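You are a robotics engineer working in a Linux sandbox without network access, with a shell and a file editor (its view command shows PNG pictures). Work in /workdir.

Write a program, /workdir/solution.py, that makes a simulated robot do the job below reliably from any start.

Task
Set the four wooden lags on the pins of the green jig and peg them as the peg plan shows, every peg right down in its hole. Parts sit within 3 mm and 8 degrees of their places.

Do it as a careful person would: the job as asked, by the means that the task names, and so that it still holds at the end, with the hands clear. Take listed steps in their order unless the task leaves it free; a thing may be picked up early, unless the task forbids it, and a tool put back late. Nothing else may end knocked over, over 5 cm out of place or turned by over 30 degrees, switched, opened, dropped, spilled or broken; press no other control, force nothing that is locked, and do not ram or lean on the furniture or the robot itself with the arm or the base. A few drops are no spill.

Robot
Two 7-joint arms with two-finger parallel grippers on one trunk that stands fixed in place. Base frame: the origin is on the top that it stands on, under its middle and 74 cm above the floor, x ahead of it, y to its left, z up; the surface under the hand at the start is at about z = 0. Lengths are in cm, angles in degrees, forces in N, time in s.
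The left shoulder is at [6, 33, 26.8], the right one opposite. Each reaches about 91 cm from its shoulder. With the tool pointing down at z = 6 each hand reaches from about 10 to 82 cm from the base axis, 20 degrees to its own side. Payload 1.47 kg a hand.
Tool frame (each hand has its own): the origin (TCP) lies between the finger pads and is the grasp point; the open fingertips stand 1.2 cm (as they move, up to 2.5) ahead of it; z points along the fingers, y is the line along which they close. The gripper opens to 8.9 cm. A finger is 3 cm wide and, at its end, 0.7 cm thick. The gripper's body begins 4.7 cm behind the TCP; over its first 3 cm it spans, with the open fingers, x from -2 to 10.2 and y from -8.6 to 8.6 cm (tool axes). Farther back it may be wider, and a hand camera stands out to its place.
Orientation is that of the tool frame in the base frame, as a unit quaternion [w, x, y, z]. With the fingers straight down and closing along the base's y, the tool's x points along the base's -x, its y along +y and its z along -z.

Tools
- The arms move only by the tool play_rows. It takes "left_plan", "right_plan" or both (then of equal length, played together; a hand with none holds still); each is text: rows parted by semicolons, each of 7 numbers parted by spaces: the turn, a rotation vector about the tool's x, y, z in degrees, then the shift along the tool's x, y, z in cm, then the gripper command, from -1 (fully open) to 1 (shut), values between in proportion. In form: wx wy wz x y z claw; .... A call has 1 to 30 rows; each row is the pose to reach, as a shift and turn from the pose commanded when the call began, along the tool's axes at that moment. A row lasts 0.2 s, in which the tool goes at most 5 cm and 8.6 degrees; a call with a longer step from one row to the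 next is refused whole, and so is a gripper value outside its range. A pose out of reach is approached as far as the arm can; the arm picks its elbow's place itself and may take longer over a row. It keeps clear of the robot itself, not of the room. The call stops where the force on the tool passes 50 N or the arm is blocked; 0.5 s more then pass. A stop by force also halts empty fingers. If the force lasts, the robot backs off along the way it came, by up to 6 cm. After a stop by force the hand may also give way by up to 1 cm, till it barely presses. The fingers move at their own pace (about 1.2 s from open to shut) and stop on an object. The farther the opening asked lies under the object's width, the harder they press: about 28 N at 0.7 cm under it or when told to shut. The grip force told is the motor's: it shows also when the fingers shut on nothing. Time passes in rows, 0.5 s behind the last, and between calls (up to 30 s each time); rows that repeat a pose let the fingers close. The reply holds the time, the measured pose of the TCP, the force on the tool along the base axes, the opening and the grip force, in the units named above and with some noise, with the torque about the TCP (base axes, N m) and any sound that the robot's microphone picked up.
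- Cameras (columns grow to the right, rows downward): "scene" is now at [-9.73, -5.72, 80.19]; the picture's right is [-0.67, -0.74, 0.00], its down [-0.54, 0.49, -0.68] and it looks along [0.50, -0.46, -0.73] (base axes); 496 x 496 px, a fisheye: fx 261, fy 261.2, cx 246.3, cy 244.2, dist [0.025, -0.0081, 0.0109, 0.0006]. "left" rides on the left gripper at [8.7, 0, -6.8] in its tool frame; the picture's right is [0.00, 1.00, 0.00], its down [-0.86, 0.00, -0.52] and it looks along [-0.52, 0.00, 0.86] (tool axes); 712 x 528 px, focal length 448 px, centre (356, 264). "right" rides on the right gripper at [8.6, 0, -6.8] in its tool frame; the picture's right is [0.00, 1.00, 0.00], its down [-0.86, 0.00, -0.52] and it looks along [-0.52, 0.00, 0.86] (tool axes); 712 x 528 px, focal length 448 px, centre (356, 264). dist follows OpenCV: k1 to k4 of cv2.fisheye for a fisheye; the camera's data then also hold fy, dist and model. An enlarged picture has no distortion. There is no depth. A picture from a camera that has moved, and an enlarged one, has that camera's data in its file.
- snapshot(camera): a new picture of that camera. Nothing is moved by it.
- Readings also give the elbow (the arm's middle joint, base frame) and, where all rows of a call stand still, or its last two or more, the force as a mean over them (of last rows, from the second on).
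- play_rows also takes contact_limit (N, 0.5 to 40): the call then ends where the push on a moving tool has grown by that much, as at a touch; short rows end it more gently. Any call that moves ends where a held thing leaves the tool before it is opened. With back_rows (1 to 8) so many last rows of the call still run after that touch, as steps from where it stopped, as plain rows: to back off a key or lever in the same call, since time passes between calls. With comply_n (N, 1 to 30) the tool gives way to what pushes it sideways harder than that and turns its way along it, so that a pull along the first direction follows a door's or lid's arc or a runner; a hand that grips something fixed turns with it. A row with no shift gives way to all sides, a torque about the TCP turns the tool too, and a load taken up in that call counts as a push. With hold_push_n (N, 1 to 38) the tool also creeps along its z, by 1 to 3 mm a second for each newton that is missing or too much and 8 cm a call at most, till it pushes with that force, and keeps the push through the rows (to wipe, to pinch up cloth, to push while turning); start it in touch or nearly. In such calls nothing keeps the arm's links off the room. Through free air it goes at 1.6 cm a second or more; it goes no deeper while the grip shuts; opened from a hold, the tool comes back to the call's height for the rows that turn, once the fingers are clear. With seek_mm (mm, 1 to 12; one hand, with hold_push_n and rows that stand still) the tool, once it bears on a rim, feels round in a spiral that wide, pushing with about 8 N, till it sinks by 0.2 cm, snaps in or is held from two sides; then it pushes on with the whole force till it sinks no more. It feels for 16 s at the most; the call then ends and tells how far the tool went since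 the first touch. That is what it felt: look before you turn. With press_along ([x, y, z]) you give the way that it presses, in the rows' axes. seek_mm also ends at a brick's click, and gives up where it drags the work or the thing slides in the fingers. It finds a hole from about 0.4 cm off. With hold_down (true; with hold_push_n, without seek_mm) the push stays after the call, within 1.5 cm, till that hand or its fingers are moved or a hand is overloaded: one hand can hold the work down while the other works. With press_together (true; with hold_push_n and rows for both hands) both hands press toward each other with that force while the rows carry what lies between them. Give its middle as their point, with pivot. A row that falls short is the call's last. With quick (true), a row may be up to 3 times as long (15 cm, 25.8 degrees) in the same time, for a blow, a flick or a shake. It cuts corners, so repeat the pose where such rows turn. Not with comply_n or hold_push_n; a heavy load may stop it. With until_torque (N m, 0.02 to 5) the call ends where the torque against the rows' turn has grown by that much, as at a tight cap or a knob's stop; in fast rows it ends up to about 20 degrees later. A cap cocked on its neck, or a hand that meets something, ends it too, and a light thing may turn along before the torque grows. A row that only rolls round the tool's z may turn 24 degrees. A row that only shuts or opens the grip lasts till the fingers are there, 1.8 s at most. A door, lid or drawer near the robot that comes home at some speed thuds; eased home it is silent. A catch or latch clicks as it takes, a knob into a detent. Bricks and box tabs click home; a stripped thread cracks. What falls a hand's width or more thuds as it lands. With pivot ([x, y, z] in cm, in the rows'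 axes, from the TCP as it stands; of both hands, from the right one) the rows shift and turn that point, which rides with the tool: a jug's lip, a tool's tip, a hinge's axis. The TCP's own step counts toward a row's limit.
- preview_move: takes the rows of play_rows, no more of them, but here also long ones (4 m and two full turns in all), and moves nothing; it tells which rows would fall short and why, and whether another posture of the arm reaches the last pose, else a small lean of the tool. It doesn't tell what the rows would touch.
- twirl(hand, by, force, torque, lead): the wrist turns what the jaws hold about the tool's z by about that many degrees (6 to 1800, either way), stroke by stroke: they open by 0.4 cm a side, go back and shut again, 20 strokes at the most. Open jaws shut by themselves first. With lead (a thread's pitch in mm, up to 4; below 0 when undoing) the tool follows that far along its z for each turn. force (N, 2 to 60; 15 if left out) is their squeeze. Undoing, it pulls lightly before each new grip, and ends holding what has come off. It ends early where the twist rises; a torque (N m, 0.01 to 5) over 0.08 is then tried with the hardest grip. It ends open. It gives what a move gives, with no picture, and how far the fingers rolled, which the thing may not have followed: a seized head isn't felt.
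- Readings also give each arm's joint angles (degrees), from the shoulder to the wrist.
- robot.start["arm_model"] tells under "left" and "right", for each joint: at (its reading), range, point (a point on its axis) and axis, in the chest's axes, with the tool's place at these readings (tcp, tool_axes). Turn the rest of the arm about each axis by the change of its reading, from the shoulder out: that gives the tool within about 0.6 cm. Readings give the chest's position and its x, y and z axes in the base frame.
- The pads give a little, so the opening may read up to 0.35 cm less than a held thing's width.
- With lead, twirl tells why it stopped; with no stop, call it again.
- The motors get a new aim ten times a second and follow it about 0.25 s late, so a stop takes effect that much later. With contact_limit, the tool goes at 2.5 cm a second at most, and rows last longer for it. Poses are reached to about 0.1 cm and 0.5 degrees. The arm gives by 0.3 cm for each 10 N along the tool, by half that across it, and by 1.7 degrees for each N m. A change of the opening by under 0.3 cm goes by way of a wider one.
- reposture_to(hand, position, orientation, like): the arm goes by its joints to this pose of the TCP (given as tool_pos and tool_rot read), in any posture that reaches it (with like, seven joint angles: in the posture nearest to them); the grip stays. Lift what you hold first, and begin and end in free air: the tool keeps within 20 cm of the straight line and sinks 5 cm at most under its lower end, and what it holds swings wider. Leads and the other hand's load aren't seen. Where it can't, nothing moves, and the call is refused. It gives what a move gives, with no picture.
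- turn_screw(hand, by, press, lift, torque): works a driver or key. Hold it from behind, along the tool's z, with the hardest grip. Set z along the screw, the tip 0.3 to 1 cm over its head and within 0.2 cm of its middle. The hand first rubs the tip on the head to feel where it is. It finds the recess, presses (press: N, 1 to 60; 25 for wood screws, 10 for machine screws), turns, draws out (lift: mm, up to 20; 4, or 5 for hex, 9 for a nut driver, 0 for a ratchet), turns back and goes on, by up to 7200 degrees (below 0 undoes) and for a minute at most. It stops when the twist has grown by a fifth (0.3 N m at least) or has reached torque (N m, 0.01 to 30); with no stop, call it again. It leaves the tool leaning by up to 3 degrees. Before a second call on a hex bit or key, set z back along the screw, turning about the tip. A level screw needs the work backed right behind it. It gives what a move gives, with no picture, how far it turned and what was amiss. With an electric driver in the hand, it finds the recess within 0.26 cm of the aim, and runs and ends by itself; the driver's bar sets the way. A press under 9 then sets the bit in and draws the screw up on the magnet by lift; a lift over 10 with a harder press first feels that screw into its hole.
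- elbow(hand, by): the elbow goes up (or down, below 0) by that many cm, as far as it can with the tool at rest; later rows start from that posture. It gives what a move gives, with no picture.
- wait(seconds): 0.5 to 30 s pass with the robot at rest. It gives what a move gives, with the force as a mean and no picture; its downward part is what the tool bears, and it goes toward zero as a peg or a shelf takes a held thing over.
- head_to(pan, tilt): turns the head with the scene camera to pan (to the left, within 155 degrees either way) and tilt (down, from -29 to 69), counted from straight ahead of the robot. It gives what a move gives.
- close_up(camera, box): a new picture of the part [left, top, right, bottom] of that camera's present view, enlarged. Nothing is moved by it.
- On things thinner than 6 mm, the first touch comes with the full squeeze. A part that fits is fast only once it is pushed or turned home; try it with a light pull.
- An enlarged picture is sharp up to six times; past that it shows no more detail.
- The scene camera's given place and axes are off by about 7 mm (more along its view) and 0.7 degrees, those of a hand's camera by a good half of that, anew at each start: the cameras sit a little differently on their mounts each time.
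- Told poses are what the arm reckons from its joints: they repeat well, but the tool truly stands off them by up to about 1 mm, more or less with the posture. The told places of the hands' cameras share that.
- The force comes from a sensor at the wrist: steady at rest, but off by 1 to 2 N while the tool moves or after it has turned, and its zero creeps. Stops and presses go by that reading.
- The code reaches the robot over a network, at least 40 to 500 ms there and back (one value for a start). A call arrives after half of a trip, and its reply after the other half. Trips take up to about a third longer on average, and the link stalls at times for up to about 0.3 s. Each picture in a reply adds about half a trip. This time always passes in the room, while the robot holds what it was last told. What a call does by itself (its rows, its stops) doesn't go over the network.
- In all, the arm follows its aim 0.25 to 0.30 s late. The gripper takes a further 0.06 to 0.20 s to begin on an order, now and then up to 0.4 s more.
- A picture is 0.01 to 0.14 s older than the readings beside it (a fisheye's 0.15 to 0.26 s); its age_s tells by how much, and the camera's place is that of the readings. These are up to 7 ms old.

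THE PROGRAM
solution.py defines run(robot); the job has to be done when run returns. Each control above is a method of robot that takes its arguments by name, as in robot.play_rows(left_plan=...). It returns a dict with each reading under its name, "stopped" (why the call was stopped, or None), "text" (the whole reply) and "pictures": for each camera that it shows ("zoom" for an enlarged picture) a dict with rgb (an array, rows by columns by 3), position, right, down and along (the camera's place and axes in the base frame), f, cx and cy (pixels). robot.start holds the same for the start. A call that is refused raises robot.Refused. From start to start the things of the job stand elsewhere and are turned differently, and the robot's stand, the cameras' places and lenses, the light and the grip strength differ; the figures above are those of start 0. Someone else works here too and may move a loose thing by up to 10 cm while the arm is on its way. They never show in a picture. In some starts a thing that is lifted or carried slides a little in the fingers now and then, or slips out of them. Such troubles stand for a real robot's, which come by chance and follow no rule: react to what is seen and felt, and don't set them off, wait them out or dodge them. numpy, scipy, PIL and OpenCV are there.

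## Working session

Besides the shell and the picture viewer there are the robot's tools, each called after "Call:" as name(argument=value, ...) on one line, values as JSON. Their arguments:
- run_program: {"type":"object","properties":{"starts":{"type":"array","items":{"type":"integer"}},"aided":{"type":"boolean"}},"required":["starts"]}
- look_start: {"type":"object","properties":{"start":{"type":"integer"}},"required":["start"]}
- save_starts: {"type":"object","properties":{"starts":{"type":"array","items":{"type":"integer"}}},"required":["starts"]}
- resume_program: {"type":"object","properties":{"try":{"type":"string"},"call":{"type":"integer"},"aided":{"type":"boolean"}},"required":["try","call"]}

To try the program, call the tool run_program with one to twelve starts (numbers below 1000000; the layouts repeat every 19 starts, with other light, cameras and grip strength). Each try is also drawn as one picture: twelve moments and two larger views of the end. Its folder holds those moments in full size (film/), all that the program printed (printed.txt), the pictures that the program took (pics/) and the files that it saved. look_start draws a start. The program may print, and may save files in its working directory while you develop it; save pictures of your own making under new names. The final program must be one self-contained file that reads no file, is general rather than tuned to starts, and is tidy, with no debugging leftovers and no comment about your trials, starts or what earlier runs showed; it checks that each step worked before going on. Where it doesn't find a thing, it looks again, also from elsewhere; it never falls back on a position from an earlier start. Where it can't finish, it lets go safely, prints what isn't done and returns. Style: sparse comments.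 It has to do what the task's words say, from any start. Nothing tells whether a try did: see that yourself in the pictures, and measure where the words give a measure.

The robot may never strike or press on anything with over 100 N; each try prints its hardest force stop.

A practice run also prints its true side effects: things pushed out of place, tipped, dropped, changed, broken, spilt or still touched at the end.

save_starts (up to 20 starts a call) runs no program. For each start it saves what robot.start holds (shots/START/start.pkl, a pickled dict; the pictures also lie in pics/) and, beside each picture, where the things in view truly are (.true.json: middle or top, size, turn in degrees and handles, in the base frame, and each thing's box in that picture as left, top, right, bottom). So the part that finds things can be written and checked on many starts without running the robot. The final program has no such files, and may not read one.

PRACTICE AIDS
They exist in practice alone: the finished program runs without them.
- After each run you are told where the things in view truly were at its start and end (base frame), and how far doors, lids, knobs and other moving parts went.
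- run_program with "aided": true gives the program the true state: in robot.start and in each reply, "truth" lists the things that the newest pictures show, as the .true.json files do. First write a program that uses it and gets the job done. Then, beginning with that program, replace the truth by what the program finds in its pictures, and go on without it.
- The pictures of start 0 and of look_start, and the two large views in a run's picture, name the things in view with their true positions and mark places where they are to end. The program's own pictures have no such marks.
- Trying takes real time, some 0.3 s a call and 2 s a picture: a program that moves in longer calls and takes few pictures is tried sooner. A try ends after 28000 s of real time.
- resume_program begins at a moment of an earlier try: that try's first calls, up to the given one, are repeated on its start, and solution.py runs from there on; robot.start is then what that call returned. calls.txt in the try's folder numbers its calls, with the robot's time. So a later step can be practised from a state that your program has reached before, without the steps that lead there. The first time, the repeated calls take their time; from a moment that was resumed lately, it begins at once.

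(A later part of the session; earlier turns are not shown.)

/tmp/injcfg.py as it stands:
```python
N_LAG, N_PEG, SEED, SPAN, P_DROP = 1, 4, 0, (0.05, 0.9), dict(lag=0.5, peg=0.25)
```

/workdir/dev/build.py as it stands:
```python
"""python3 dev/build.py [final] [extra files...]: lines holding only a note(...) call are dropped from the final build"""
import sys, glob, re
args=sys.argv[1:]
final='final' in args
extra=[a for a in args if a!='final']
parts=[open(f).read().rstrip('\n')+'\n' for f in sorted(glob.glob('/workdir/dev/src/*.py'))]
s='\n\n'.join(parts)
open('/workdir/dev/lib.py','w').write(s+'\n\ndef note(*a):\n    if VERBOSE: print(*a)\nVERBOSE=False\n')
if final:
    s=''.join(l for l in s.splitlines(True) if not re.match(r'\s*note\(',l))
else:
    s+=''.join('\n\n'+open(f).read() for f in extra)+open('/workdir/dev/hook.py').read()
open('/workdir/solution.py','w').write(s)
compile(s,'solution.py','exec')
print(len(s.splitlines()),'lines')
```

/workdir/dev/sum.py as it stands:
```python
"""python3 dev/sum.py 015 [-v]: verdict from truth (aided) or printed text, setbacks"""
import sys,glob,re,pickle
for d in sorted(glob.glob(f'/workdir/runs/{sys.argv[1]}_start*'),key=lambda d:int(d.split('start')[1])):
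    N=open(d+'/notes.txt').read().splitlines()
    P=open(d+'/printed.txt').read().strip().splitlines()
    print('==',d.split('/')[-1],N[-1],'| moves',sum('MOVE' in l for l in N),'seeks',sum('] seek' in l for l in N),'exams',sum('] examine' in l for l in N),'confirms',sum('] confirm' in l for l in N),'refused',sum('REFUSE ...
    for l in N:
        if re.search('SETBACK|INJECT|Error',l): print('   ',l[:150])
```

Call:
run_program(starts=[158,159,160,161,162,163,164,165,166,167,168,169])

```text
start 158: the program ran to its end; ended at 441 s after 293 calls; force stops 0; side effects: none; picture: runs/033_start158/film.png
truly, at the start (base frame, cm): dobby lag middle [8.8, -16.5, 0.7], turned -112.0 degrees; black peg middle [13.0, -60.5, 2.2], turned -90.0 degrees; black peg middle [13.0, -64.5, 2.2], turned -90.0 degrees; black peg middle [5.1, -69.8, 1.7], turned 44.0 degrees; red peg middle [29.0, -64.5, 2.2], turned -90.0 degrees; dobby lag middle [18.5, -15.9, 0.7], turned -96.0 degrees; black peg middle [17.0, -60.5, 2.2], turned -90.0 degrees; black peg middle [17.0, -64.5, 2.2], turned -90.0 degrees; black peg middle [17.0, -68.5, 2.2], turned -90.0 degrees; dobby lag middle [24.5, -13.7, 0.7], turned -92.0 degrees; black peg middle [21.0, -60.5, 2.2], turned -90.0 degrees; black peg middle [21.0, -64.5, 2.2], turned -90.0 degrees; black peg middle [21.0, -68.5, 2.2], turned -90.0 degrees; dobby lag middle [31.0, -17.9, 0.7], turned -88.0 degrees; black peg middle [25.0, -60.5, 2.2], turned -90.0 degrees; black peg middle [25.0, -64.5, 2.2], turned -90.0 degrees
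truly, at the end (base frame, cm): dobby lag middle [20.9, -43.0, 2.3], turned 90.0 degrees; black peg middle [21.0, -40.7, 3.4], turned -40.0 degrees; black peg middle [25.1, -45.4, 3.4], turned -50.0 degrees; black peg middle [16.7, -38.4, 3.4], turned 88.0 degrees; red peg middle [16.6, -50.0, 3.4], turned -70.0 degrees; dobby lag middle [29.3, -43.0, 2.3], turned -90.0 degrees; black peg middle [16.7, -45.4, 3.4], turned -110.0 degrees; black peg middle [25.1, -43.1, 3.4], turned -50.0 degrees; black peg middle [29.4, -47.6, 3.4], turned -71.0 degrees; dobby lag middle [25.1, -43.0, 2.3], turned 90.0 degrees; black peg middle [16.7, -36.1, 3.4], turned -41.0 degrees; black peg middle [25.1, -40.8, 3.4], turned -30.0 degrees; black peg middle [29.3, -36.1, 3.4], turned -50.0 degrees; dobby lag middle [16.7, -43.0, 2.3], turned -90.0 degrees; black peg middle [21.0, -38.4, 3.4], turned -80.0 degrees; black peg middle [20.9, -47.7, 3.4], turned -50.0 degrees
truly, parts that move: mailer right front ear turns from 90 (shut) to 0 (open) degrees: -0 at the start, -0 to -0 on the way, -0 at the end; mailer right side turns from 90 (shut) to 0 (open) degrees: 0 at the start, 0 to 0 on the way, 0 at the end; mailer inner wall turns from 90 (shut) to 0 (open) degrees: 0 at the start, 0 to 0 on the way, 0 at the end; mailer wall top turns from 90 (shut) to 0 (open) degrees: -0 at the start, -0 to -0 on the way, -0 at the end; mailer front wall turns from 90 (shut) to 0 (open) degrees: -0 at the start, -0 to -0 on the way, -0 at the end
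All lags are on their pins and pegged as the plan shows.

start 159: the program ran to its end; ended at 595 s after 360 calls; force stops 0; side effects: none; picture: runs/033_start159/film.png
truly, at the start (base frame, cm): dobby lag middle [11.5, -12.2, 0.7], turned -83.0 degrees; black peg middle [13.0, -60.5, 2.2], turned -90.0 degrees; black peg middle [13.0, -64.5, 2.2], turned -90.0 degrees; black peg middle [8.8, -55.7, 1.7], turned 33.0 degrees; red peg middle [29.0, -64.5, 2.2], turned -90.0 degrees; dobby lag middle [18.4, -12.5, 0.7], turned -86.0 degrees; black peg middle [17.0, -60.5, 2.2], turned -90.0 degrees; black peg middle [17.0, -64.5, 2.2], turned -90.0 degrees; black peg middle [17.0, -68.5, 2.2], turned -90.0 degrees; dobby lag middle [25.6, -17.7, 0.7], turned -91.0 degrees; black peg middle [21.0, -60.5, 2.2], turned -90.0 degrees; black peg middle [21.0, -64.5, 2.2], turned -90.0 degrees; black peg middle [21.0, -68.5, 2.2], turned -90.0 degrees; dobby lag middle [35.6, -13.3, 0.7], turned -117.0 degrees; black peg middle [25.0, -60.5, 2.2], turned -90.0 degrees; black peg middle [25.0, -64.5, 2.2], turned -90.0 degrees
truly, at the end (base frame, cm): dobby lag middle [29.3, -43.0, 2.3], turned -90.0 degrees; black peg middle [20.9, -40.7, 3.4], turned 10.0 degrees; black peg middle [25.1, -45.2, 3.4], turned -50.0 degrees; black peg middle [16.7, -38.4, 3.4], turned 42.0 degrees; red peg middle [16.7, -49.9, 3.4], turned -70.0 degrees; dobby lag middle [25.1, -43.0, 2.3], turned 90.0 degrees; black peg middle [16.7, -45.3, 3.4], turned -80.0 degrees; black peg middle [25.1, -42.9, 3.4], turned -50.0 degrees; black peg middle [29.4, -47.6, 3.4], turned -70.0 degrees; dobby lag middle [16.7, -43.0, 2.3], turned -90.0 degrees; black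 peg middle [20.9, -38.4, 3.4], turned -40.0 degrees; black peg middle [21.0, -47.6, 3.4], turned -70.0 degrees; black peg middle [29.4, -42.9, 3.4], turned -20.0 degrees; dobby lag middle [20.9, -43.0, 2.3], turned -90.0 degrees; black peg middle [16.7, -36.1, 3.4], turned -20.0 degrees; black peg middle [25.1, -40.7, 3.4], turned -30.0 degrees
truly, parts that move: mailer inner wall turns from 90 (shut) to 0 (open) degrees: 0 at the start, 0 to 0 on the way, 0 at the end; mailer wall top turns from 90 (shut) to 0 (open) degrees: -0 at the start, -0 to -0 on the way, -0 at the end; mailer right side turns from 90 (shut) to 0 (open) degrees: 0 at the start, 0 to 0 on the way, 0 at the end; mailer front wall turns from 90 (shut) to 0 (open) degrees: -0 at the start, -0 to -0 on the way, -0 at the end; mailer right back ear turns from 90 (shut) to 0 (open) degrees: 0 at the start, 0 to 0 on the way, 0 at the end
Setback: the part slipped out of the fingers.
Setback: the part slipped out of the fingers.
All lags are on their pins and pegged as the plan shows.

start 160: the program ran to its end; ended at 404 s after 283 calls; force stops 0; side effects: none; picture: runs/033_start160/film.png
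truly, at the start (base frame, cm): dobby lag middle [7.1, -14.3, 0.7], turned -92.0 degrees; black peg middle [13.0, -55.5, 2.2], turned -90.0 degrees; black peg middle [13.0, -59.5, 2.2], turned -90.0 degrees; black peg middle [13.0, -63.5, 2.2], turned -90.0 degrees; red peg middle [29.0, -59.5, 2.2], turned -90.0 degrees; dobby lag middle [17.9, -10.8, 0.7], turned -94.0 degrees; black peg middle [17.0, -55.5, 2.2], turned -90.0 degrees; black peg middle [17.0, -59.5, 2.2], turned -90.0 degrees; black peg middle [17.0, -63.5, 2.2], turned -90.0 degrees; dobby lag middle [23.4, -11.1, 0.7], turned -89.0 degrees; black peg middle [21.0, -55.5, 2.2], turned -90.0 degrees; black peg middle [21.0, -59.5, 2.2], turned -90.0 degrees; black peg middle [21.0, -63.5, 2.2], turned -90.0 degrees; dobby lag middle [34.5, -8.4, 0.7], turned -88.0 degrees; black peg middle [25.0, -55.5, 2.2], turned -90.0 degrees; black peg middle [25.0, -59.5, 2.2], turned -90.0 degrees
truly, at the end (base frame, cm): dobby lag middle [29.3, -38.0, 2.3], turned -90.0 degrees; black peg middle [20.9, -33.3, 3.4], turned -39.0 degrees; black peg middle [25.1, -38.0, 3.4], turned 10.0 degrees; black peg middle [29.3, -42.5, 3.4], turned -80.0 degrees; red peg middle [16.7, -44.9, 3.4], turned -60.0 degrees; dobby lag middle [25.1, -38.0, 2.3], turned -90.0 degrees; black peg middle [16.7, -40.3, 3.4], turned -110.0 degrees; black peg middle [25.1, -35.7, 3.4], turned -10.0 degrees; black peg middle [29.3, -38.0, 3.4], turned -34.0 degrees; dobby lag middle [20.9, -38.0, 2.3], turned -90.0 degrees; black peg middle [16.8, -31.1, 3.4], turned -20.0 degrees; black peg middle [20.9, -42.6, 3.4], turned -50.0 degrees; black peg middle [29.2, -31.1, 3.4], turned -34.0 degrees; dobby lag middle [16.7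, -38.0, 2.3], turned -90.0 degrees; black peg middle [16.7, -33.4, 3.4], turned -100.0 degrees; black peg middle [20.9, -35.6, 3.4], turned -30.0 degrees
truly, parts that move: mailer right front ear turns from 90 (shut) to 0 (open) degrees: -0 at the start, -0 to -0 on the way, -0 at the end; mailer right side turns from 90 (shut) to 0 (open) degrees: 0 at the start, 0 to 0 on the way, 0 at the end; mailer inner wall turns from 90 (shut) to 0 (open) degrees: 0 at the start, 0 to 0 on the way, 0 at the end; mailer wall top turns from 90 (shut) to 0 (open) degrees: -0 at the start, -0 to -0 on the way, -0 at the end; mailer front wall turns from 90 (shut) to 0 (open) degrees: -0 at the start, -0 to -0 on the way, -0 at the end
All lags are on their pins and pegged as the plan shows.

start 161: the program ran to its end; ended at 712 s after 423 calls; force stops 0; side effects: none; picture: runs/033_start161/film.png
truly, at the start (base frame, cm): dobby lag middle [4.0, -15.8, 0.7], turned -59.0 degrees; black peg middle [13.0, -50.5, 2.2], turned -90.0 degrees; black peg middle [13.0, -54.5, 2.2], turned -90.0 degrees; black peg middle [-1.1, -54.4, 1.7], turned -73.0 degrees; dobby lag middle [16.9, -4.5, 0.7], turned -76.0 degrees; black peg middle [17.0, -50.5, 2.2], turned -90.0 degrees; black peg middle [17.0, -54.5, 2.2], turned -90.0 degrees; black peg middle [17.0, -58.5, 2.2], turned -90.0 degrees; dobby lag middle [25.0, -2.1, 0.7], turned -90.0 degrees; black peg middle [21.0, -50.5, 2.2], turned -90.0 degrees; black peg middle [21.0, -54.5, 2.2], turned -90.0 degrees; black peg middle [21.0, -58.5, 2.2], turned -90.0 degrees; dobby lag middle [36.2, -4.9, 0.7], turned -89.0 degrees; black peg middle [25.0, -50.5, 2.2], turned -90.0 degrees; black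 peg middle [25.0, -54.5, 2.2], turned -90.0 degrees; black peg middle [25.0, -58.5, 2.2], turned -90.0 degrees
truly, at the end (base frame, cm): dobby lag middle [29.3, -33.1, 2.3], turned -90.0 degrees; black peg middle [20.9, -28.3, 3.4], turned -10.0 degrees; black peg middle [25.1, -35.4, 3.4], turned -30.0 degrees; black peg middle [16.6, -26.1, 3.4], turned -21.0 degrees; red peg middle [16.6, -39.8, 3.4], turned -120.0 degrees; dobby lag middle [25.1, -33.0, 2.3], turned -90.0 degrees; black peg middle [20.9, -30.6, 3.4], turned -50.0 degrees; black peg middle [25.1, -30.8, 3.4], turned -20.0 degrees; black peg middle [29.3, -37.7, 3.4], turned -70.0 degrees; dobby lag middle [20.9, -33.0, 2.3], turned -90.0 degrees; black peg middle [16.7, -28.3, 3.4], turned -50.0 degrees; black peg middle [25.1, -33.0, 3.4], turned -80.0 degrees; black peg middle [29.3, -26.2, 3.4], turned 87.0 degrees; dobby lag middle [16.6, -33.0, 2.3], turned -90.0 degrees; black peg middle [16.7, -35.3, 3.4], turned -120.0 degrees; black peg middle [20.9, -37.6, 3.4], turned -50.0 degrees
truly, parts that move: mailer right side turns from 90 (shut) to 0 (open) degrees: 0 at the start, 0 to 0 on the way, 0 at the end; mailer right front ear turns from 90 (shut) to 0 (open) degrees: -0 at the start, -0 to -0 on the way, -0 at the end; mailer inner wall turns from 90 (shut) to 0 (open) degrees: 0 at the start, 0 to 0 on the way, 0 at the end
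Setback: the part slipped out of the fingers.
Setback: the part slipped out of the fingers.
All lags are on their pins and pegged as the plan shows.

start 162: the program ran to its end; ended at 422 s after 281 calls; force stops 0; side effects: none; picture: runs/033_start162/film.png
truly, at the start (base frame, cm): dobby lag middle [10.9, -9.1, 0.7], turned -94.0 degrees; black peg middle [13.0, -60.5, 2.2], turned -90.0 degrees; black peg middle [13.0, -64.5, 2.2], turned -90.0 degrees; black peg middle [13.0, -68.5, 2.2], turned -90.0 degrees; red peg middle [29.0, -64.5, 2.2], turned -90.0 degrees; dobby lag middle [17.9, -12.2, 0.7], turned -81.0 degrees; black peg middle [17.0, -60.5, 2.2], turned -90.0 degrees; black peg middle [17.0, -64.5, 2.2], turned -90.0 degrees; black peg middle [17.0, -68.5, 2.2], turned -90.0 degrees; dobby lag middle [24.3, -17.5, 0.7], turned -94.0 degrees; black peg middle [21.0, -60.5, 2.2], turned -90.0 degrees; black peg middle [21.0, -64.5, 2.2], turned -90.0 degrees; black peg middle [21.0, -68.5, 2.2], turned -90.0 degrees; dobby lag middle [31.9, -12.9, 0.7], turned -94.0 degrees; black peg middle [25.0, -60.5, 2.2], turned -90.0 degrees; black peg middle [25.0, -64.5, 2.2], turned -90.0 degrees
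truly, at the end (base frame, cm): dobby lag middle [29.2, -43.1, 2.3], turned -90.0 degrees; black peg middle [16.7, -45.3, 3.4], turned -60.0 degrees; black peg middle [25.0, -43.1, 3.4], turned -50.0 degrees; black peg middle [29.3, -47.7, 3.4], turned -90.0 degrees; red peg middle [16.7, -49.9, 3.4], turned -71.0 degrees; dobby lag middle [25.0, -43.1, 2.3], turned 90.0 degrees; black peg middle [20.9, -38.5, 3.4], turned -51.0 degrees; black peg middle [20.9, -47.6, 3.4], turned -61.0 degrees; black peg middle [29.2, -43.0, 3.4], turned -50.0 degrees; dobby lag middle [20.9, -43.0, 2.3], turned 90.0 degrees; black peg middle [16.7, -36.1, 3.4], turned -100.0 degrees; black peg middle [20.9, -40.7, 3.4], turned -51.0 degrees; black peg middle [25.0, -45.4, 3.4], turned -40.0 degrees; dobby lag middle [16.7, -43.0, 2.3], turned 90.0 degrees; black peg middle [16.7, -38.5, 3.4], turned -20.0 degrees; black peg middle [25.0, -40.8, 3.4], turned -11.0 degrees
truly, parts that move: mailer right front ear turns from 90 (shut) to 0 (open) degrees: -0 at the start, -0 to -0 on the way, -0 at the end; mailer right side turns from 90 (shut) to 0 (open) degrees: 0 at the start, 0 to 0 on the way, 0 at the end; mailer inner wall turns from 90 (shut) to 0 (open) degrees: 0 at the start, 0 to 0 on the way, 0 at the end; mailer wall top turns from 90 (shut) to 0 (open) degrees: -0 at the start, -0 to -0 on the way, -0 at the end; mailer front wall turns from 90 (shut) to 0 (open) degrees: -0 at the start, -0 to -0 on the way, -0 at the end
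All lags are on their pins and pegged as the plan shows.

start 163: the program ran to its end; ended at 549 s after 355 calls; force stops 0; side effects: none; picture: runs/033_start163/film.png
truly, at the start (base frame, cm): dobby lag middle [10.6, -15.5, 0.7], turned -105.0 degrees; black peg middle [13.0, -50.5, 2.2], turned -90.0 degrees; black peg middle [13.0, -54.5, 2.2], turned -90.0 degrees; black peg middle [4.0, -50.4, 1.7], turned -83.0 degrees; red peg middle [29.0, -54.5, 2.2], turned -90.0 degrees; dobby lag middle [18.8, -6.3, 0.7], turned -88.0 degrees; black peg middle [17.0, -50.5, 2.2], turned -90.0 degrees; black peg middle [17.0, -54.5, 2.2], turned -90.0 degrees; black peg middle [17.0, -58.5, 2.2], turned -90.0 degrees; dobby lag middle [24.3, -4.8, 0.7], turned -93.0 degrees; black peg middle [21.0, -50.5, 2.2], turned -90.0 degrees; black peg middle [21.0, -54.5, 2.2], turned -90.0 degrees; black peg middle [21.0, -58.5, 2.2], turned -90.0 degrees; dobby lag middle [36.3, -3.7, 0.7], turned -106.0 degrees; black peg middle [25.0, -50.5, 2.2], turned -90.0 degrees; black peg middle [25.0, -54.5, 2.2], turned -90.0 degrees
truly, at the end (base frame, cm): dobby lag middle [29.3, -33.0, 2.3], turned 90.0 degrees; black peg middle [21.0, -37.5, 3.4], turned -50.0 degrees; black peg middle [25.1, -35.2, 3.4], turned -30.0 degrees; black peg middle [16.7, -26.1, 3.4], turned 62.0 degrees; red peg middle [16.7, -39.9, 3.4], turned -90.0 degrees; dobby lag middle [16.7, -33.0, 2.3], turned -90.0 degrees; black peg middle [20.9, -30.6, 3.4], turned -50.0 degrees; black peg middle [25.1, -30.6, 3.4], turned -20.0 degrees; black peg middle [29.3, -26.1, 3.4], turned -10.0 degrees; dobby lag middle [25.1, -33.0, 2.3], turned -90.0 degrees; black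 peg middle [16.7, -28.4, 3.4], turned -50.0 degrees; black peg middle [20.9, -28.3, 3.4], turned -50.0 degrees; black peg middle [29.3, -37.6, 3.4], turned -110.0 degrees; dobby lag middle [20.9, -33.0, 2.3], turned -90.0 degrees; black peg middle [16.6, -35.3, 3.4], turned 0.0 degrees; black peg middle [25.1, -32.9, 3.4], turned -40.0 degrees
truly, parts that move: mailer right front ear turns from 90 (shut) to 0 (open) degrees: -0 at the start, -0 to -0 on the way, -0 at the end; mailer right side turns from 90 (shut) to 0 (open) degrees: 0 at the start, 0 to 0 on the way, 0 at the end
Setback: the lag is not where it was.
Setback: the part slipped out of the fingers.
All lags are on their pins and pegged as the plan shows.

start 164: the program ran to its end; ended at 458 s after 280 calls; force stops 0; side effects: none; picture: runs/033_start164/film.png
truly, at the start (base frame, cm): dobby lag middle [10.0, -13.8, 0.7], turned -108.0 degrees; black peg middle [13.0, -60.5, 2.2], turned -90.0 degrees; black peg middle [13.0, -64.5, 2.2], turned -90.0 degrees; black peg middle [13.0, -68.5, 2.2], turned -90.0 degrees; red peg middle [29.0, -64.5, 2.2], turned -90.0 degrees; dobby lag middle [18.9, -18.0, 0.7], turned -92.0 degrees; black peg middle [17.0, -60.5, 2.2], turned -90.0 degrees; black peg middle [17.0, -64.5, 2.2], turned -90.0 degrees; black peg middle [17.0, -68.5, 2.2], turned -90.0 degrees; dobby lag middle [24.0, -16.5, 0.7], turned -90.0 degrees; black peg middle [21.0, -60.5, 2.2], turned -90.0 degrees; black peg middle [21.0, -64.5, 2.2], turned -90.0 degrees; black peg middle [21.0, -68.5, 2.2], turned -90.0 degrees; dobby lag middle [29.8, -12.0, 0.7], turned -92.0 degrees; black peg middle [25.0, -60.5, 2.2], turned -90.0 degrees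; black peg middle [25.0, -64.5, 2.2], turned -90.0 degrees
truly, at the end (base frame, cm): dobby lag middle [20.9, -43.0, 2.3], turned 90.0 degrees; black peg middle [16.7, -45.3, 3.4], turned -59.0 degrees; black peg middle [25.0, -43.1, 3.4], turned -50.0 degrees; black peg middle [29.3, -47.6, 3.4], turned -90.0 degrees; red peg middle [16.7, -50.0, 3.4], turned -70.0 degrees; dobby lag middle [29.3, -43.0, 2.3], turned -90.0 degrees; black peg middle [20.9, -38.4, 3.4], turned 10.0 degrees; black peg middle [20.9, -47.6, 3.4], turned -70.0 degrees; black peg middle [29.3, -43.0, 3.4], turned -30.0 degrees; dobby lag middle [25.0, -43.1, 2.3], turned 90.0 degrees; black peg middle [16.6, -38.4, 3.4], turned -20.0 degrees; black peg middle [25.0, -40.8, 3.4], turned -35.0 degrees; black peg middle [29.3, -36.1, 3.4], turned -30.0 degrees; dobby lag middle [16.7, -43.1, 2.3], turned -90.0 degrees; black peg middle [16.7, -36.2, 3.4], turned -110.0 degrees; black peg middle [20.8, -40.7, 3.4], turned -20.0 degrees
truly, parts that move: mailer right front ear turns from 90 (shut) to 0 (open) degrees: -0 at the start, -0 to -0 on the way, -0 at the end; mailer inner wall turns from 90 (shut) to 0 (open) degrees: 0 at the start, 0 to 0 on the way, 0 at the end; mailer wall top turns from 90 (shut) to 0 (open) degrees: -0 at the start, -0 to -0 on the way, -0 at the end; mailer front wall turns from 90 (shut) to 0 (open) degrees: -0 at the start, -0 to -0 on the way, -0 at the end
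All lags are on their pins and pegged as the plan shows.

start 165: the program ran to its end; ended at 405 s after 279 calls; force stops 0; side effects: none; picture: runs/033_start165/film.png
truly, at the start (base frame, cm): dobby lag middle [11.9, -7.8, 0.7], turned -101.0 degrees; black peg middle [13.0, -50.5, 2.2], turned -90.0 degrees; black peg middle [13.0, -54.5, 2.2], turned -90.0 degrees; black peg middle [13.0, -58.5, 2.2], turned -90.0 degrees; dobby lag middle [18.8, -7.6, 0.7], turned -89.0 degrees; black peg middle [17.0, -50.5, 2.2], turned -90.0 degrees; black peg middle [17.0, -54.5, 2.2], turned -90.0 degrees; black peg middle [17.0, -58.5, 2.2], turned -90.0 degrees; dobby lag middle [24.0, -5.2, 0.7], turned -92.0 degrees; black peg middle [21.0, -50.5, 2.2], turned -90.0 degrees; black peg middle [21.0, -54.5, 2.2], turned -90.0 degrees; black peg middle [21.0, -58.5, 2.2], turned -90.0 degrees; dobby lag middle [39.5, -5.8, 0.7], turned -124.0 degrees; black peg middle [25.0, -50.5, 2.2], turned -90.0 degrees; black peg middle [25.0, -54.5, 2.2], turned -90.0 degrees; black peg middle [25.0, -58.5, 2.2], turned -90.0 degrees
truly, at the end (base frame, cm): dobby lag middle [29.3, -33.0, 2.3], turned 90.0 degrees; black peg middle [20.9, -30.7, 3.4], turned -30.0 degrees; black peg middle [25.1, -35.4, 3.4], turned -30.0 degrees; black peg middle [29.3, -26.1, 3.4], turned -10.0 degrees; red peg middle [16.7, -39.9, 3.4], turned -150.0 degrees; dobby lag middle [20.9, -33.0, 2.3], turned -90.0 degrees; black peg middle [16.7, -26.0, 3.4], turned -30.0 degrees; black peg middle [25.1, -33.1, 3.4], turned -50.0 degrees; black peg middle [29.3, -37.6, 3.4], turned -70.0 degrees; dobby lag middle [16.7, -33.0, 2.3], turned -90.0 degrees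; black peg middle [16.7, -28.3, 3.4], turned -70.0 degrees; black peg middle [20.9, -37.6, 3.4], turned -90.0 degrees; black peg middle [29.3, -33.0, 3.4], turned -80.0 degrees; dobby lag middle [25.1, -33.1, 2.3], turned -90.0 degrees; black peg middle [16.7, -35.3, 3.4], turned -130.0 degrees; black peg middle [20.9, -28.4, 3.4], turned -10.0 degrees
truly, parts that move: mailer right front ear turns from 90 (shut) to 0 (open) degrees: -0 at the start, -0 to -0 on the way, -0 at the end; mailer right side turns from 90 (shut) to 0 (open) degrees: 0 at the start, 0 to 0 on the way, 0 at the end
All lags are on their pins and pegged as the plan shows.

start 166: the program ran to its end; ended at 483 s after 309 calls; force stops 0; side effects: none; picture: runs/033_start166/film.png
truly, at the start (base frame, cm): dobby lag middle [11.2, -3.0, 0.7], turned 76.0 degrees; black peg middle [13.0, -50.5, 2.2], turned -90.0 degrees; black peg middle [13.0, -54.5, 2.2], turned -90.0 degrees; black peg middle [2.7, -57.7, 1.7], turned -83.0 degrees; red peg middle [29.0, -54.5, 2.2], turned -90.0 degrees; dobby lag middle [18.0, -6.5, 0.7], turned -90.0 degrees; black peg middle [17.0, -50.5, 2.2], turned -90.0 degrees; black peg middle [17.0, -54.5, 2.2], turned -90.0 degrees; black peg middle [17.0, -58.5, 2.2], turned -90.0 degrees; dobby lag middle [23.7, 0.2, 0.7], turned 94.0 degrees; black peg middle [21.0, -50.5, 2.2], turned -90.0 degrees; black peg middle [21.0, -54.5, 2.2], turned -90.0 degrees; black peg middle [21.0, -58.5, 2.2], turned -90.0 degrees; dobby lag middle [32.6, -2.6, 0.7], turned -110.0 degrees; black peg middle [25.0, -50.5, 2.2], turned -90.0 degrees; black peg middle [25.0, -54.5, 2.2], turned -90.0 degrees
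truly, at the end (base frame, cm): dobby lag middle [29.3, -33.0, 2.3], turned -90.0 degrees; black peg middle [20.9, -28.3, 3.4], turned -11.0 degrees; black peg middle [25.1, -35.3, 3.4], turned -30.0 degrees; black peg middle [16.7, -26.1, 3.4], turned 85.0 degrees; red peg middle [16.7, -39.9, 3.4], turned -170.0 degrees; dobby lag middle [20.9, -33.0, 2.3], turned -90.0 degrees; black peg middle [20.9, -30.6, 3.4], turned -50.0 degrees; black peg middle [25.1, -30.6, 3.4], turned -20.0 degrees; black peg middle [29.3, -26.0, 3.4], turned -10.0 degrees; dobby lag middle [16.7, -33.0, 2.3], turned 90.0 degrees; black peg middle [16.7, -28.4, 3.4], turned -50.0 degrees; black peg middle [25.1, -33.0, 3.4], turned -80.0 degrees; black peg middle [29.3, -37.5, 3.4], turned -110.0 degrees; dobby lag middle [25.1, -33.0, 2.3], turned -90.0 degrees; black peg middle [16.7, -35.3, 3.4], turned 0.0 degrees; black peg middle [20.9, -37.6, 3.4], turned -60.0 degrees
truly, parts that move: mailer right front ear turns from 90 (shut) to 0 (open) degrees: -0 at the start, -0 to -0 on the way, -0 at the end; mailer right side turns from 90 (shut) to 0 (open) degrees: 0 at the start, 0 to 0 on the way, 0 at the end; mailer right back ear turns from 90 (shut) to 0 (open) degrees: 0 at the start, 0 to 0 on the way, 0 at the end
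All lags are on their pins and pegged as the plan shows.

start 167: the program ran to its end; ended at 580 s after 347 calls; force stops 0; side effects: none; picture: runs/033_start167/film.png
truly, at the start (base frame, cm): dobby lag middle [9.1, -15.0, 0.7], turned -111.0 degrees; black peg middle [13.0, -60.5, 2.2], turned -90.0 degrees; black peg middle [13.0, -64.5, 2.2], turned -90.0 degrees; black peg middle [13.0, -68.5, 2.2], turned -90.0 degrees; red peg middle [29.0, -64.5, 2.2], turned -90.0 degrees; dobby lag middle [19.2, -16.0, 0.7], turned -92.0 degrees; black peg middle [17.0, -60.5, 2.2], turned -90.0 degrees; black peg middle [17.0, -64.5, 2.2], turned -90.0 degrees; black peg middle [17.0, -68.5, 2.2], turned -90.0 degrees; dobby lag middle [24.8, -17.5, 0.7], turned -89.0 degrees; black peg middle [22.8, -57.2, 1.7], turned 95.0 degrees; black peg middle [21.0, -64.5, 2.2], turned -90.0 degrees; black peg middle [21.0, -68.5, 2.2], turned -90.0 degrees; dobby lag middle [30.8, -18.3, 0.7], turned -88.0 degrees; black peg middle [25.0, -60.5, 2.2], turned -90.0 degrees; black peg middle [25.0, -64.5, 2.2], turned -90.0 degrees
truly, at the end (base frame, cm): dobby lag middle [20.9, -43.0, 2.3], turned 90.0 degrees; black peg middle [16.7, -45.4, 3.4], turned -59.0 degrees; black peg middle [29.4, -47.6, 3.4], turned 12.0 degrees; black peg middle [29.3, -43.0, 3.4], turned -70.0 degrees; red peg middle [16.7, -50.0, 3.4], turned -70.0 degrees; dobby lag middle [29.3, -43.0, 2.3], turned -90.0 degrees; black peg middle [20.9, -38.4, 3.4], turned -60.0 degrees; black peg middle [20.9, -47.6, 3.4], turned -60.0 degrees; black peg middle [29.3, -36.2, 3.4], turned -10.0 degrees; dobby lag middle [16.7, -43.1, 2.3], turned 90.0 degrees; black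 peg middle [16.7, -38.4, 3.4], turned 48.0 degrees; black peg middle [25.1, -40.7, 3.4], turned -40.0 degrees; black peg middle [25.2, -43.0, 3.4], turned -39.0 degrees; dobby lag middle [25.1, -43.0, 2.3], turned -90.0 degrees; black peg middle [16.7, -36.2, 3.4], turned -20.0 degrees; black peg middle [20.9, -40.7, 3.4], turned 3.0 degrees
truly, parts that move: mailer right front ear turns from 90 (shut) to 0 (open) degrees: -0 at the start, -0 to -0 on the way, -0 at the end; mailer right side turns from 90 (shut) to 0 (open) degrees: 0 at the start, 0 to 0 on the way, 0 at the end; mailer inner wall turns from 90 (shut) to 0 (open) degrees: 0 at the start, 0 to 0 on the way, 0 at the end; mailer wall top turns from 90 (shut) to 0 (open) degrees: -0 at the start, -0 to -0 on the way, -0 at the end; mailer front wall turns from 90 (shut) to 0 (open) degrees: -0 at the start, -0 to -0 on the way, -0 at the end
Setback: the part slipped out of the fingers.
All lags are on their pins and pegged as the plan shows.

start 168: the program ran to its end; ended at 521 s after 329 calls; force stops 0; side effects: none; picture: runs/033_start168/film.png
truly, at the start (base frame, cm): dobby lag middle [9.8, -16.9, 0.7], turned -89.0 degrees; black peg middle [13.0, -60.5, 2.2], turned -90.0 degrees; black peg middle [13.0, -64.5, 2.2], turned -90.0 degrees; black peg middle [13.0, -68.5, 2.2], turned -90.0 degrees; red peg middle [29.0, -64.5, 2.2], turned -90.0 degrees; dobby lag middle [15.8, -16.7, 0.7], turned -82.0 degrees; black peg middle [17.0, -60.5, 2.2], turned -90.0 degrees; black peg middle [17.0, -64.5, 2.2], turned -90.0 degrees; black peg middle [17.0, -68.5, 2.2], turned -90.0 degrees; dobby lag middle [24.3, -16.9, 0.7], turned -98.0 degrees; black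 peg middle [21.0, -60.5, 2.2], turned -90.0 degrees; black peg middle [21.0, -64.5, 2.2], turned -90.0 degrees; black peg middle [21.0, -68.5, 2.2], turned -90.0 degrees; dobby lag middle [31.2, -18.0, 0.7], turned -96.0 degrees; black peg middle [25.0, -60.5, 2.2], turned -90.0 degrees; black peg middle [25.0, -64.5, 2.2], turned -90.0 degrees
truly, at the end (base frame, cm): dobby lag middle [29.3, -43.1, 2.3], turned -90.0 degrees; black peg middle [16.8, -45.2, 3.4], turned -60.0 degrees; black peg middle [25.1, -43.0, 3.4], turned -50.0 degrees; black peg middle [29.3, -47.7, 3.4], turned -90.0 degrees; red peg middle [16.7, -49.8, 3.4], turned -70.0 degrees; dobby lag middle [20.9, -43.1, 2.3], turned 90.0 degrees; black peg middle [20.9, -38.4, 3.4], turned -61.0 degrees; black peg middle [20.9, -47.7, 3.4], turned -80.0 degrees; black peg middle [29.3, -43.0, 3.4], turned -30.0 degrees; dobby lag middle [25.1, -43.0, 2.3], turned -90.0 degrees; black peg middle [16.7, -36.0, 3.4], turned -100.0 degrees; black peg middle [25.1, -40.7, 3.4], turned -40.0 degrees; black peg middle [25.1, -45.3, 3.4], turned -40.0 degrees; dobby lag middle [16.7, -43.0, 2.3], turned -90.0 degrees; black peg middle [16.7, -38.3, 3.4], turned -50.0 degrees; black peg middle [21.0, -40.8, 3.4], turned -20.0 degrees
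truly, parts that move: mailer right front ear turns from 90 (shut) to 0 (open) degrees: -0 at the start, -0 to -0 on the way, -0 at the end; mailer right side turns from 90 (shut) to 0 (open) degrees: 0 at the start, 0 to 0 on the way, 0 at the end; mailer inner wall turns from 90 (shut) to 0 (open) degrees: 0 at the start, 0 to 0 on the way, 0 at the end; mailer wall top turns from 90 (shut) to 0 (open) degrees: -0 at the start, -0 to -0 on the way, -0 at the end
Setback: the lag is not where it was.
Setback: the part slipped out of the fingers.
All lags are on their pins and pegged as the plan shows.

start 169: the program ran to its end; ended at 475 s after 316 calls; force stops 0; side effects: none; picture: runs/033_start169/film.png
truly, at the start (base frame, cm): dobby lag middle [7.6, -15.0, 0.7], turned -82.0 degrees; black peg middle [13.0, -50.5, 2.2], turned -90.0 degrees; black peg middle [13.0, -54.5, 2.2], turned -90.0 degrees; black peg middle [2.8, -58.3, 1.7], turned -152.0 degrees; dobby lag middle [17.8, -7.7, 0.7], turned -88.0 degrees; black peg middle [17.0, -50.5, 2.2], turned -90.0 degrees; black peg middle [17.0, -54.5, 2.2], turned -90.0 degrees; black peg middle [17.0, -58.5, 2.2], turned -90.0 degrees; dobby lag middle [24.7, -4.4, 0.7], turned 91.0 degrees; black peg middle [21.0, -50.5, 2.2], turned -90.0 degrees; black peg middle [21.0, -54.5, 2.2], turned -90.0 degrees; black peg middle [21.0, -58.5, 2.2], turned -90.0 degrees; dobby lag middle [29.6, -7.1, 0.7], turned -88.0 degrees; black peg middle [25.0, -50.5, 2.2], turned -90.0 degrees; black peg middle [25.0, -54.5, 2.2], turned -90.0 degrees; black peg middle [25.0, -58.5, 2.2], turned -90.0 degrees
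truly, at the end (base frame, cm): dobby lag middle [29.3, -33.0, 2.3], turned -90.0 degrees; black peg middle [20.9, -37.5, 3.4], turned -50.0 degrees; black peg middle [25.1, -30.6, 3.4], turned -20.0 degrees; black peg middle [16.7, -26.0, 3.4], turned -81.0 degrees; red peg middle [16.6, -39.9, 3.4], turned -120.0 degrees; dobby lag middle [25.1, -33.0, 2.3], turned -90.0 degrees; black peg middle [20.8, -30.7, 3.4], turned -50.0 degrees; black peg middle [25.1, -35.3, 3.4], turned -30.0 degrees; black peg middle [29.3, -26.0, 3.4], turned -20.0 degrees; dobby lag middle [20.9, -33.0, 2.3], turned 90.0 degrees; black peg middle [16.6, -35.3, 3.4], turned -140.0 degrees; black peg middle [20.8, -28.3, 3.4], turned -50.0 degrees; black peg middle [29.3, -32.9, 3.4], turned -81.0 degrees; dobby lag middle [16.7, -33.0, 2.3], turned -90.0 degrees; black peg middle [16.7, -28.3, 3.4], turned -60.0 degrees; black peg middle [25.1, -33.0, 3.4], turned -40.0 degrees
All lags are on their pins and pegged as the plan shows.
```

```bash
cd /workdir; python3 dev/sum.py 033 | cut -c1-130; python3 dev/margins.py 033; grep -h centre runs/033_*/notes.txt | awk '{a=$5<0?-$5:$5; if(a>m)m=a; s+=a} END{print m,s/NR}'; python3 dev/build.py final; cp solution.py dev/final_033.py; cat dev/inj.sh dev/p_inject.py
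```

```text
== 033_start158 [441s c293 p73] END cpu 23.94 | moves 17 seeks 0 exams 1 confirms 0 refused 3 | All lags are on their pins and peg
== 033_start159 [594s c360 p98] END cpu 52.11 | moves 19 seeks 0 exams 4 confirms 1 refused 3 | All lags are on their pins and peg
    [87s c44 p17] SETBACK the part slipped out of the fingers
    [248s c132 p44] SETBACK the part slipped out of the fingers
== 033_start160 [404s c283 p70] END cpu 22.01 | moves 17 seeks 1 exams 0 confirms 0 refused 0 | All lags are on their pins and peg
== 033_start161 [712s c423 p121] END cpu 95.12 | moves 21 seeks 0 exams 5 confirms 3 refused 0 | All lags are on their pins and pe
    [118s c60 p21] SETBACK the part slipped out of the fingers
    [562s c330 p94] SETBACK the part slipped out of the fingers
== 033_start162 [422s c281 p70] END cpu 19.92 | moves 17 seeks 0 exams 0 confirms 0 refused 0 | All lags are on their pins and peg
== 033_start163 [549s c355 p100] END cpu 76.16 | moves 19 seeks 0 exams 5 confirms 0 refused 0 | All lags are on their pins and pe
    [97s c45 p20] SETBACK the lag is not where it was
    [235s c128 p46] SETBACK the part slipped out of the fingers
== 033_start164 [457s c280 p70] END cpu 17.98 | moves 17 seeks 0 exams 0 confirms 0 refused 0 | All lags are on their pins and peg
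== 033_start165 [405s c279 p70] END cpu 27.08 | moves 17 seeks 0 exams 0 confirms 0 refused 0 | All lags are on their pins and peg
== 033_start166 [483s c309 p84] END cpu 50.36 | moves 17 seeks 0 exams 4 confirms 1 refused 0 | All lags are on their pins and peg
== 033_start167 [580s c347 p92] END cpu 43.90 | moves 19 seeks 1 exams 3 confirms 0 refused 0 | All lags are on their pins and peg
    [358s c222 p59] SETBACK the part slipped out of the fingers
== 033_start168 [520s c329 p86] END cpu 26.08 | moves 19 seeks 0 exams 0 confirms 1 refused 0 | All lags are on their pins and peg
    [122s c64 p21] SETBACK the lag is not where it was
    [186s c105 p33] SETBACK the part slipped out of the fingers
== 033_start169 [475s c316 p88] END cpu 62.79 | moves 17 seeks 0 exams 6 confirms 0 refused 0 | All lags are on their pins and peg
-grip lag 54 -2.6@163p31 -2.6@163p36 -2.6@163p41 -2.6@163p46 -2.6@163p56 -2.6@166p25 -2.6@166p30
-grip peg 160 -1.32@166p53 -1.32@166p62 -1.29@158p33 -1.29@158p36 -1.29@158p39 -1.29@158p42 -1.29@158p45
calibrated 12 0.79@165p7 0.8@166p7 0.82@169p7 0.83@159p7 0.85@163p7 0.86@167p9 0.87@162p7
down lag 48 -0.02@168p44 -0.01@161p18 0.01@158p21 0.01@165p28 0.02@158p31 0.02@161p57 0.02@163p33
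down peg 156 -1.32@160p67 -0.5@167p89 -0.19@159p89 -0.17@166p60 -0.14@164p31 -0.06@158p37 -0.06@168p71
empty seat 19 -0.13@163p48 -0.1@163p22 -0.1@163p22 -0.1@163p22 -0.09@163p22 -0.08@161p23 -0.08@161p39
grip lag 54 1.4@161p36 2.58@164p11 2.58@164p16 2.58@164p21 2.58@164p26 2.59@158p14 2.59@158p19
grip peg 160 1.27@159p58 1.27@159p61 1.27@159p64 1.27@159p67 1.27@159p70 1.27@159p73 1.27@159p76
hole guess 356 0.5@159p63 0.5@159p84 0.52@159p72 0.55@165p50 0.55@169p59 0.56@159p93 0.58@159p78
hole off 356 -0.16@159p63 -0.13@159p60 -0.13@168p72 -0.12@159p63 -0.12@166p67 -0.11@159p93 -0.11@164p32
hole proud 356 -0.1@169p88 -0.09@169p88 -0.07@169p88 -0.07@169p88 -0.07@169p88 -0.07@169p88 -0.06@169p88
hole share 356 0.55@159p63 0.55@165p65 0.57@165p50 0.65@165p41 0.65@165p56 0.68@164p32 0.68@165p47
hole sunk 356 -0.25@164p70 -0.22@159p98 -0.18@159p98 -0.18@164p70 -0.17@168p86 -0.16@166p84 -0.16@168p86
mark lag 96 0.21@166p42 0.37@166p27 0.42@165p27 0.44@161p18 0.45@165p13 0.45@165p28 0.46@166p41
mark peg 156 0.77@158p64 0.78@162p61 0.78@164p61 0.79@160p61 0.8@159p89 0.84@159p65 0.84@159p86
markoff lag 96 -0.12@165p27 -0.12@165p28 -0.1@162p13 -0.1@165p23 -0.1@169p45 -0.09@161p17 -0.09@162p12
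markoff peg 156 -0.15@162p61 -0.12@158p52 -0.11@159p74 -0.1@158p58 -0.1@158p70 -0.1@159p68 -0.1@162p31
rack 24 0.97@169p9 0.98@167p63 0.99@159p24 1.0@158p9 1.0@159p49 1.0@159p9 1.0@160p9
rack guess 254 0.51@161p98 0.8@166p11 0.82@166p11 0.83@165p9 0.83@169p9 0.84@159p49 0.84@165p9
rack off 254 -0.26@161p98 -0.05@164p9 -0.04@159p24 -0.04@159p49 -0.04@159p49 -0.04@159p9 -0.04@161p31
rack proud 254 -0.08@161p45 -0.07@163p51 -0.06@161p45 -0.06@161p45 -0.06@163p51 -0.06@163p51 -0.06@163p51
rack share 254 0.54@161p98 0.88@166p11 0.89@164p9 0.9@165p9 0.9@166p11 0.9@169p9 0.91@162p9
rack sunk 254 -0.27@159p49 -0.23@159p49 -0.22@159p49 -0.2@167p63 -0.19@159p49 -0.17@159p49 -0.17@159p49
seat off 125 -0.14@165p19 -0.13@165p24 -0.13@168p19 -0.12@166p28 -0.11@160p29 -0.11@165p29 -0.11@169p47
seat share 125 0.67@165p70 0.67@169p88 0.68@164p70 0.68@166p84 0.69@158p73 0.69@159p98 0.69@160p70
seat slide 125 -0.01@168p45 0.0@169p42 0.01@164p29 0.01@169p37 0.02@164p19 0.02@165p19 0.02@165p24
sight lag 111 0.11@168p21 0.31@163p20 0.84@161p36 0.91@162p26 0.93@168p33 0.95@159p44 0.95@163p31
sight peg 160 0.72@166p53 0.77@161p108 0.82@166p59 0.85@165p30 0.85@165p36 0.86@167p35 0.88@165p57
sightoff lag 111 -0.44@163p20 -0.21@168p21 -0.16@160p10 -0.14@162p25 -0.13@159p38 -0.13@160p15 -0.11@162p20
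sightoff peg 160 -0.31@161p108 -0.15@162p45 -0.12@159p64 -0.11@159p85 -0.11@162p60 -0.11@167p88 -0.1@158p42
0.03 0.00270833
1880 lines
#!/bin/bash
# inj.sh N_LAG N_PEG SEED [lo hi]
echo "N_LAG, N_PEG, SEED, SPAN, P_DROP = $1, $2, $3, (${4:-0.05}, ${5:-0.9}), dict(lag=0.5, peg=0.25)" > /tmp/injcfg.py
python3 /workdir/dev/build.py /tmp/injcfg.py /workdir/dev/p_inject.py
# dev only: lets go of carried parts at random, to practise the recovery
_travel, _INJ = Arm.travel, {}


def _travel_inj(self, goal):
    if not _INJ:
        _INJ.update(rng=np.random.default_rng(int(self.robot.start['pictures']['right']['rgb'].sum()) + SEED), lag=N_LAG, peg=N_PEG)
    rng, what = _INJ['rng'], 'lag' if len(self.load) > 10 else 'peg'
    if len(self.load) and _INJ[what] and rng.random() < P_DROP[what]:
        _INJ[what] -= 1
        path = [self.joints] + self.route(goal)
        f = rng.uniform(*SPAN) * (len(path) - 1)
        k = min(int(f), len(path) - 2)
        at = lambda u: path[k] + min(u, 1) * (path[k + 1] - path[k])
        _travel(self, at(f - k))
        T = self.chain.frames(at(f - k + 0.2))[-1]
        step = T[:3, 3] - self.aim[:3, 3]
        T = pose(unit(step) * min(norm(step), 3)) @ self.aim
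        note('INJECT', what, self.aim[:3, 3])
        self.load = self.load[:0]
        self.claw = 1 - 2 * (self.opening + 0.8) / FULL_OPENING
        self.glide(T, step=0.8)
        self.set_opening(0)
        raise Setback('the part slipped out of the fingers')
    _travel(self, goal)


Arm.travel = _travel_inj
```

```bash
cd /workdir; bash dev/inj.sh 1 2 7
```

```text
2009 lines
```

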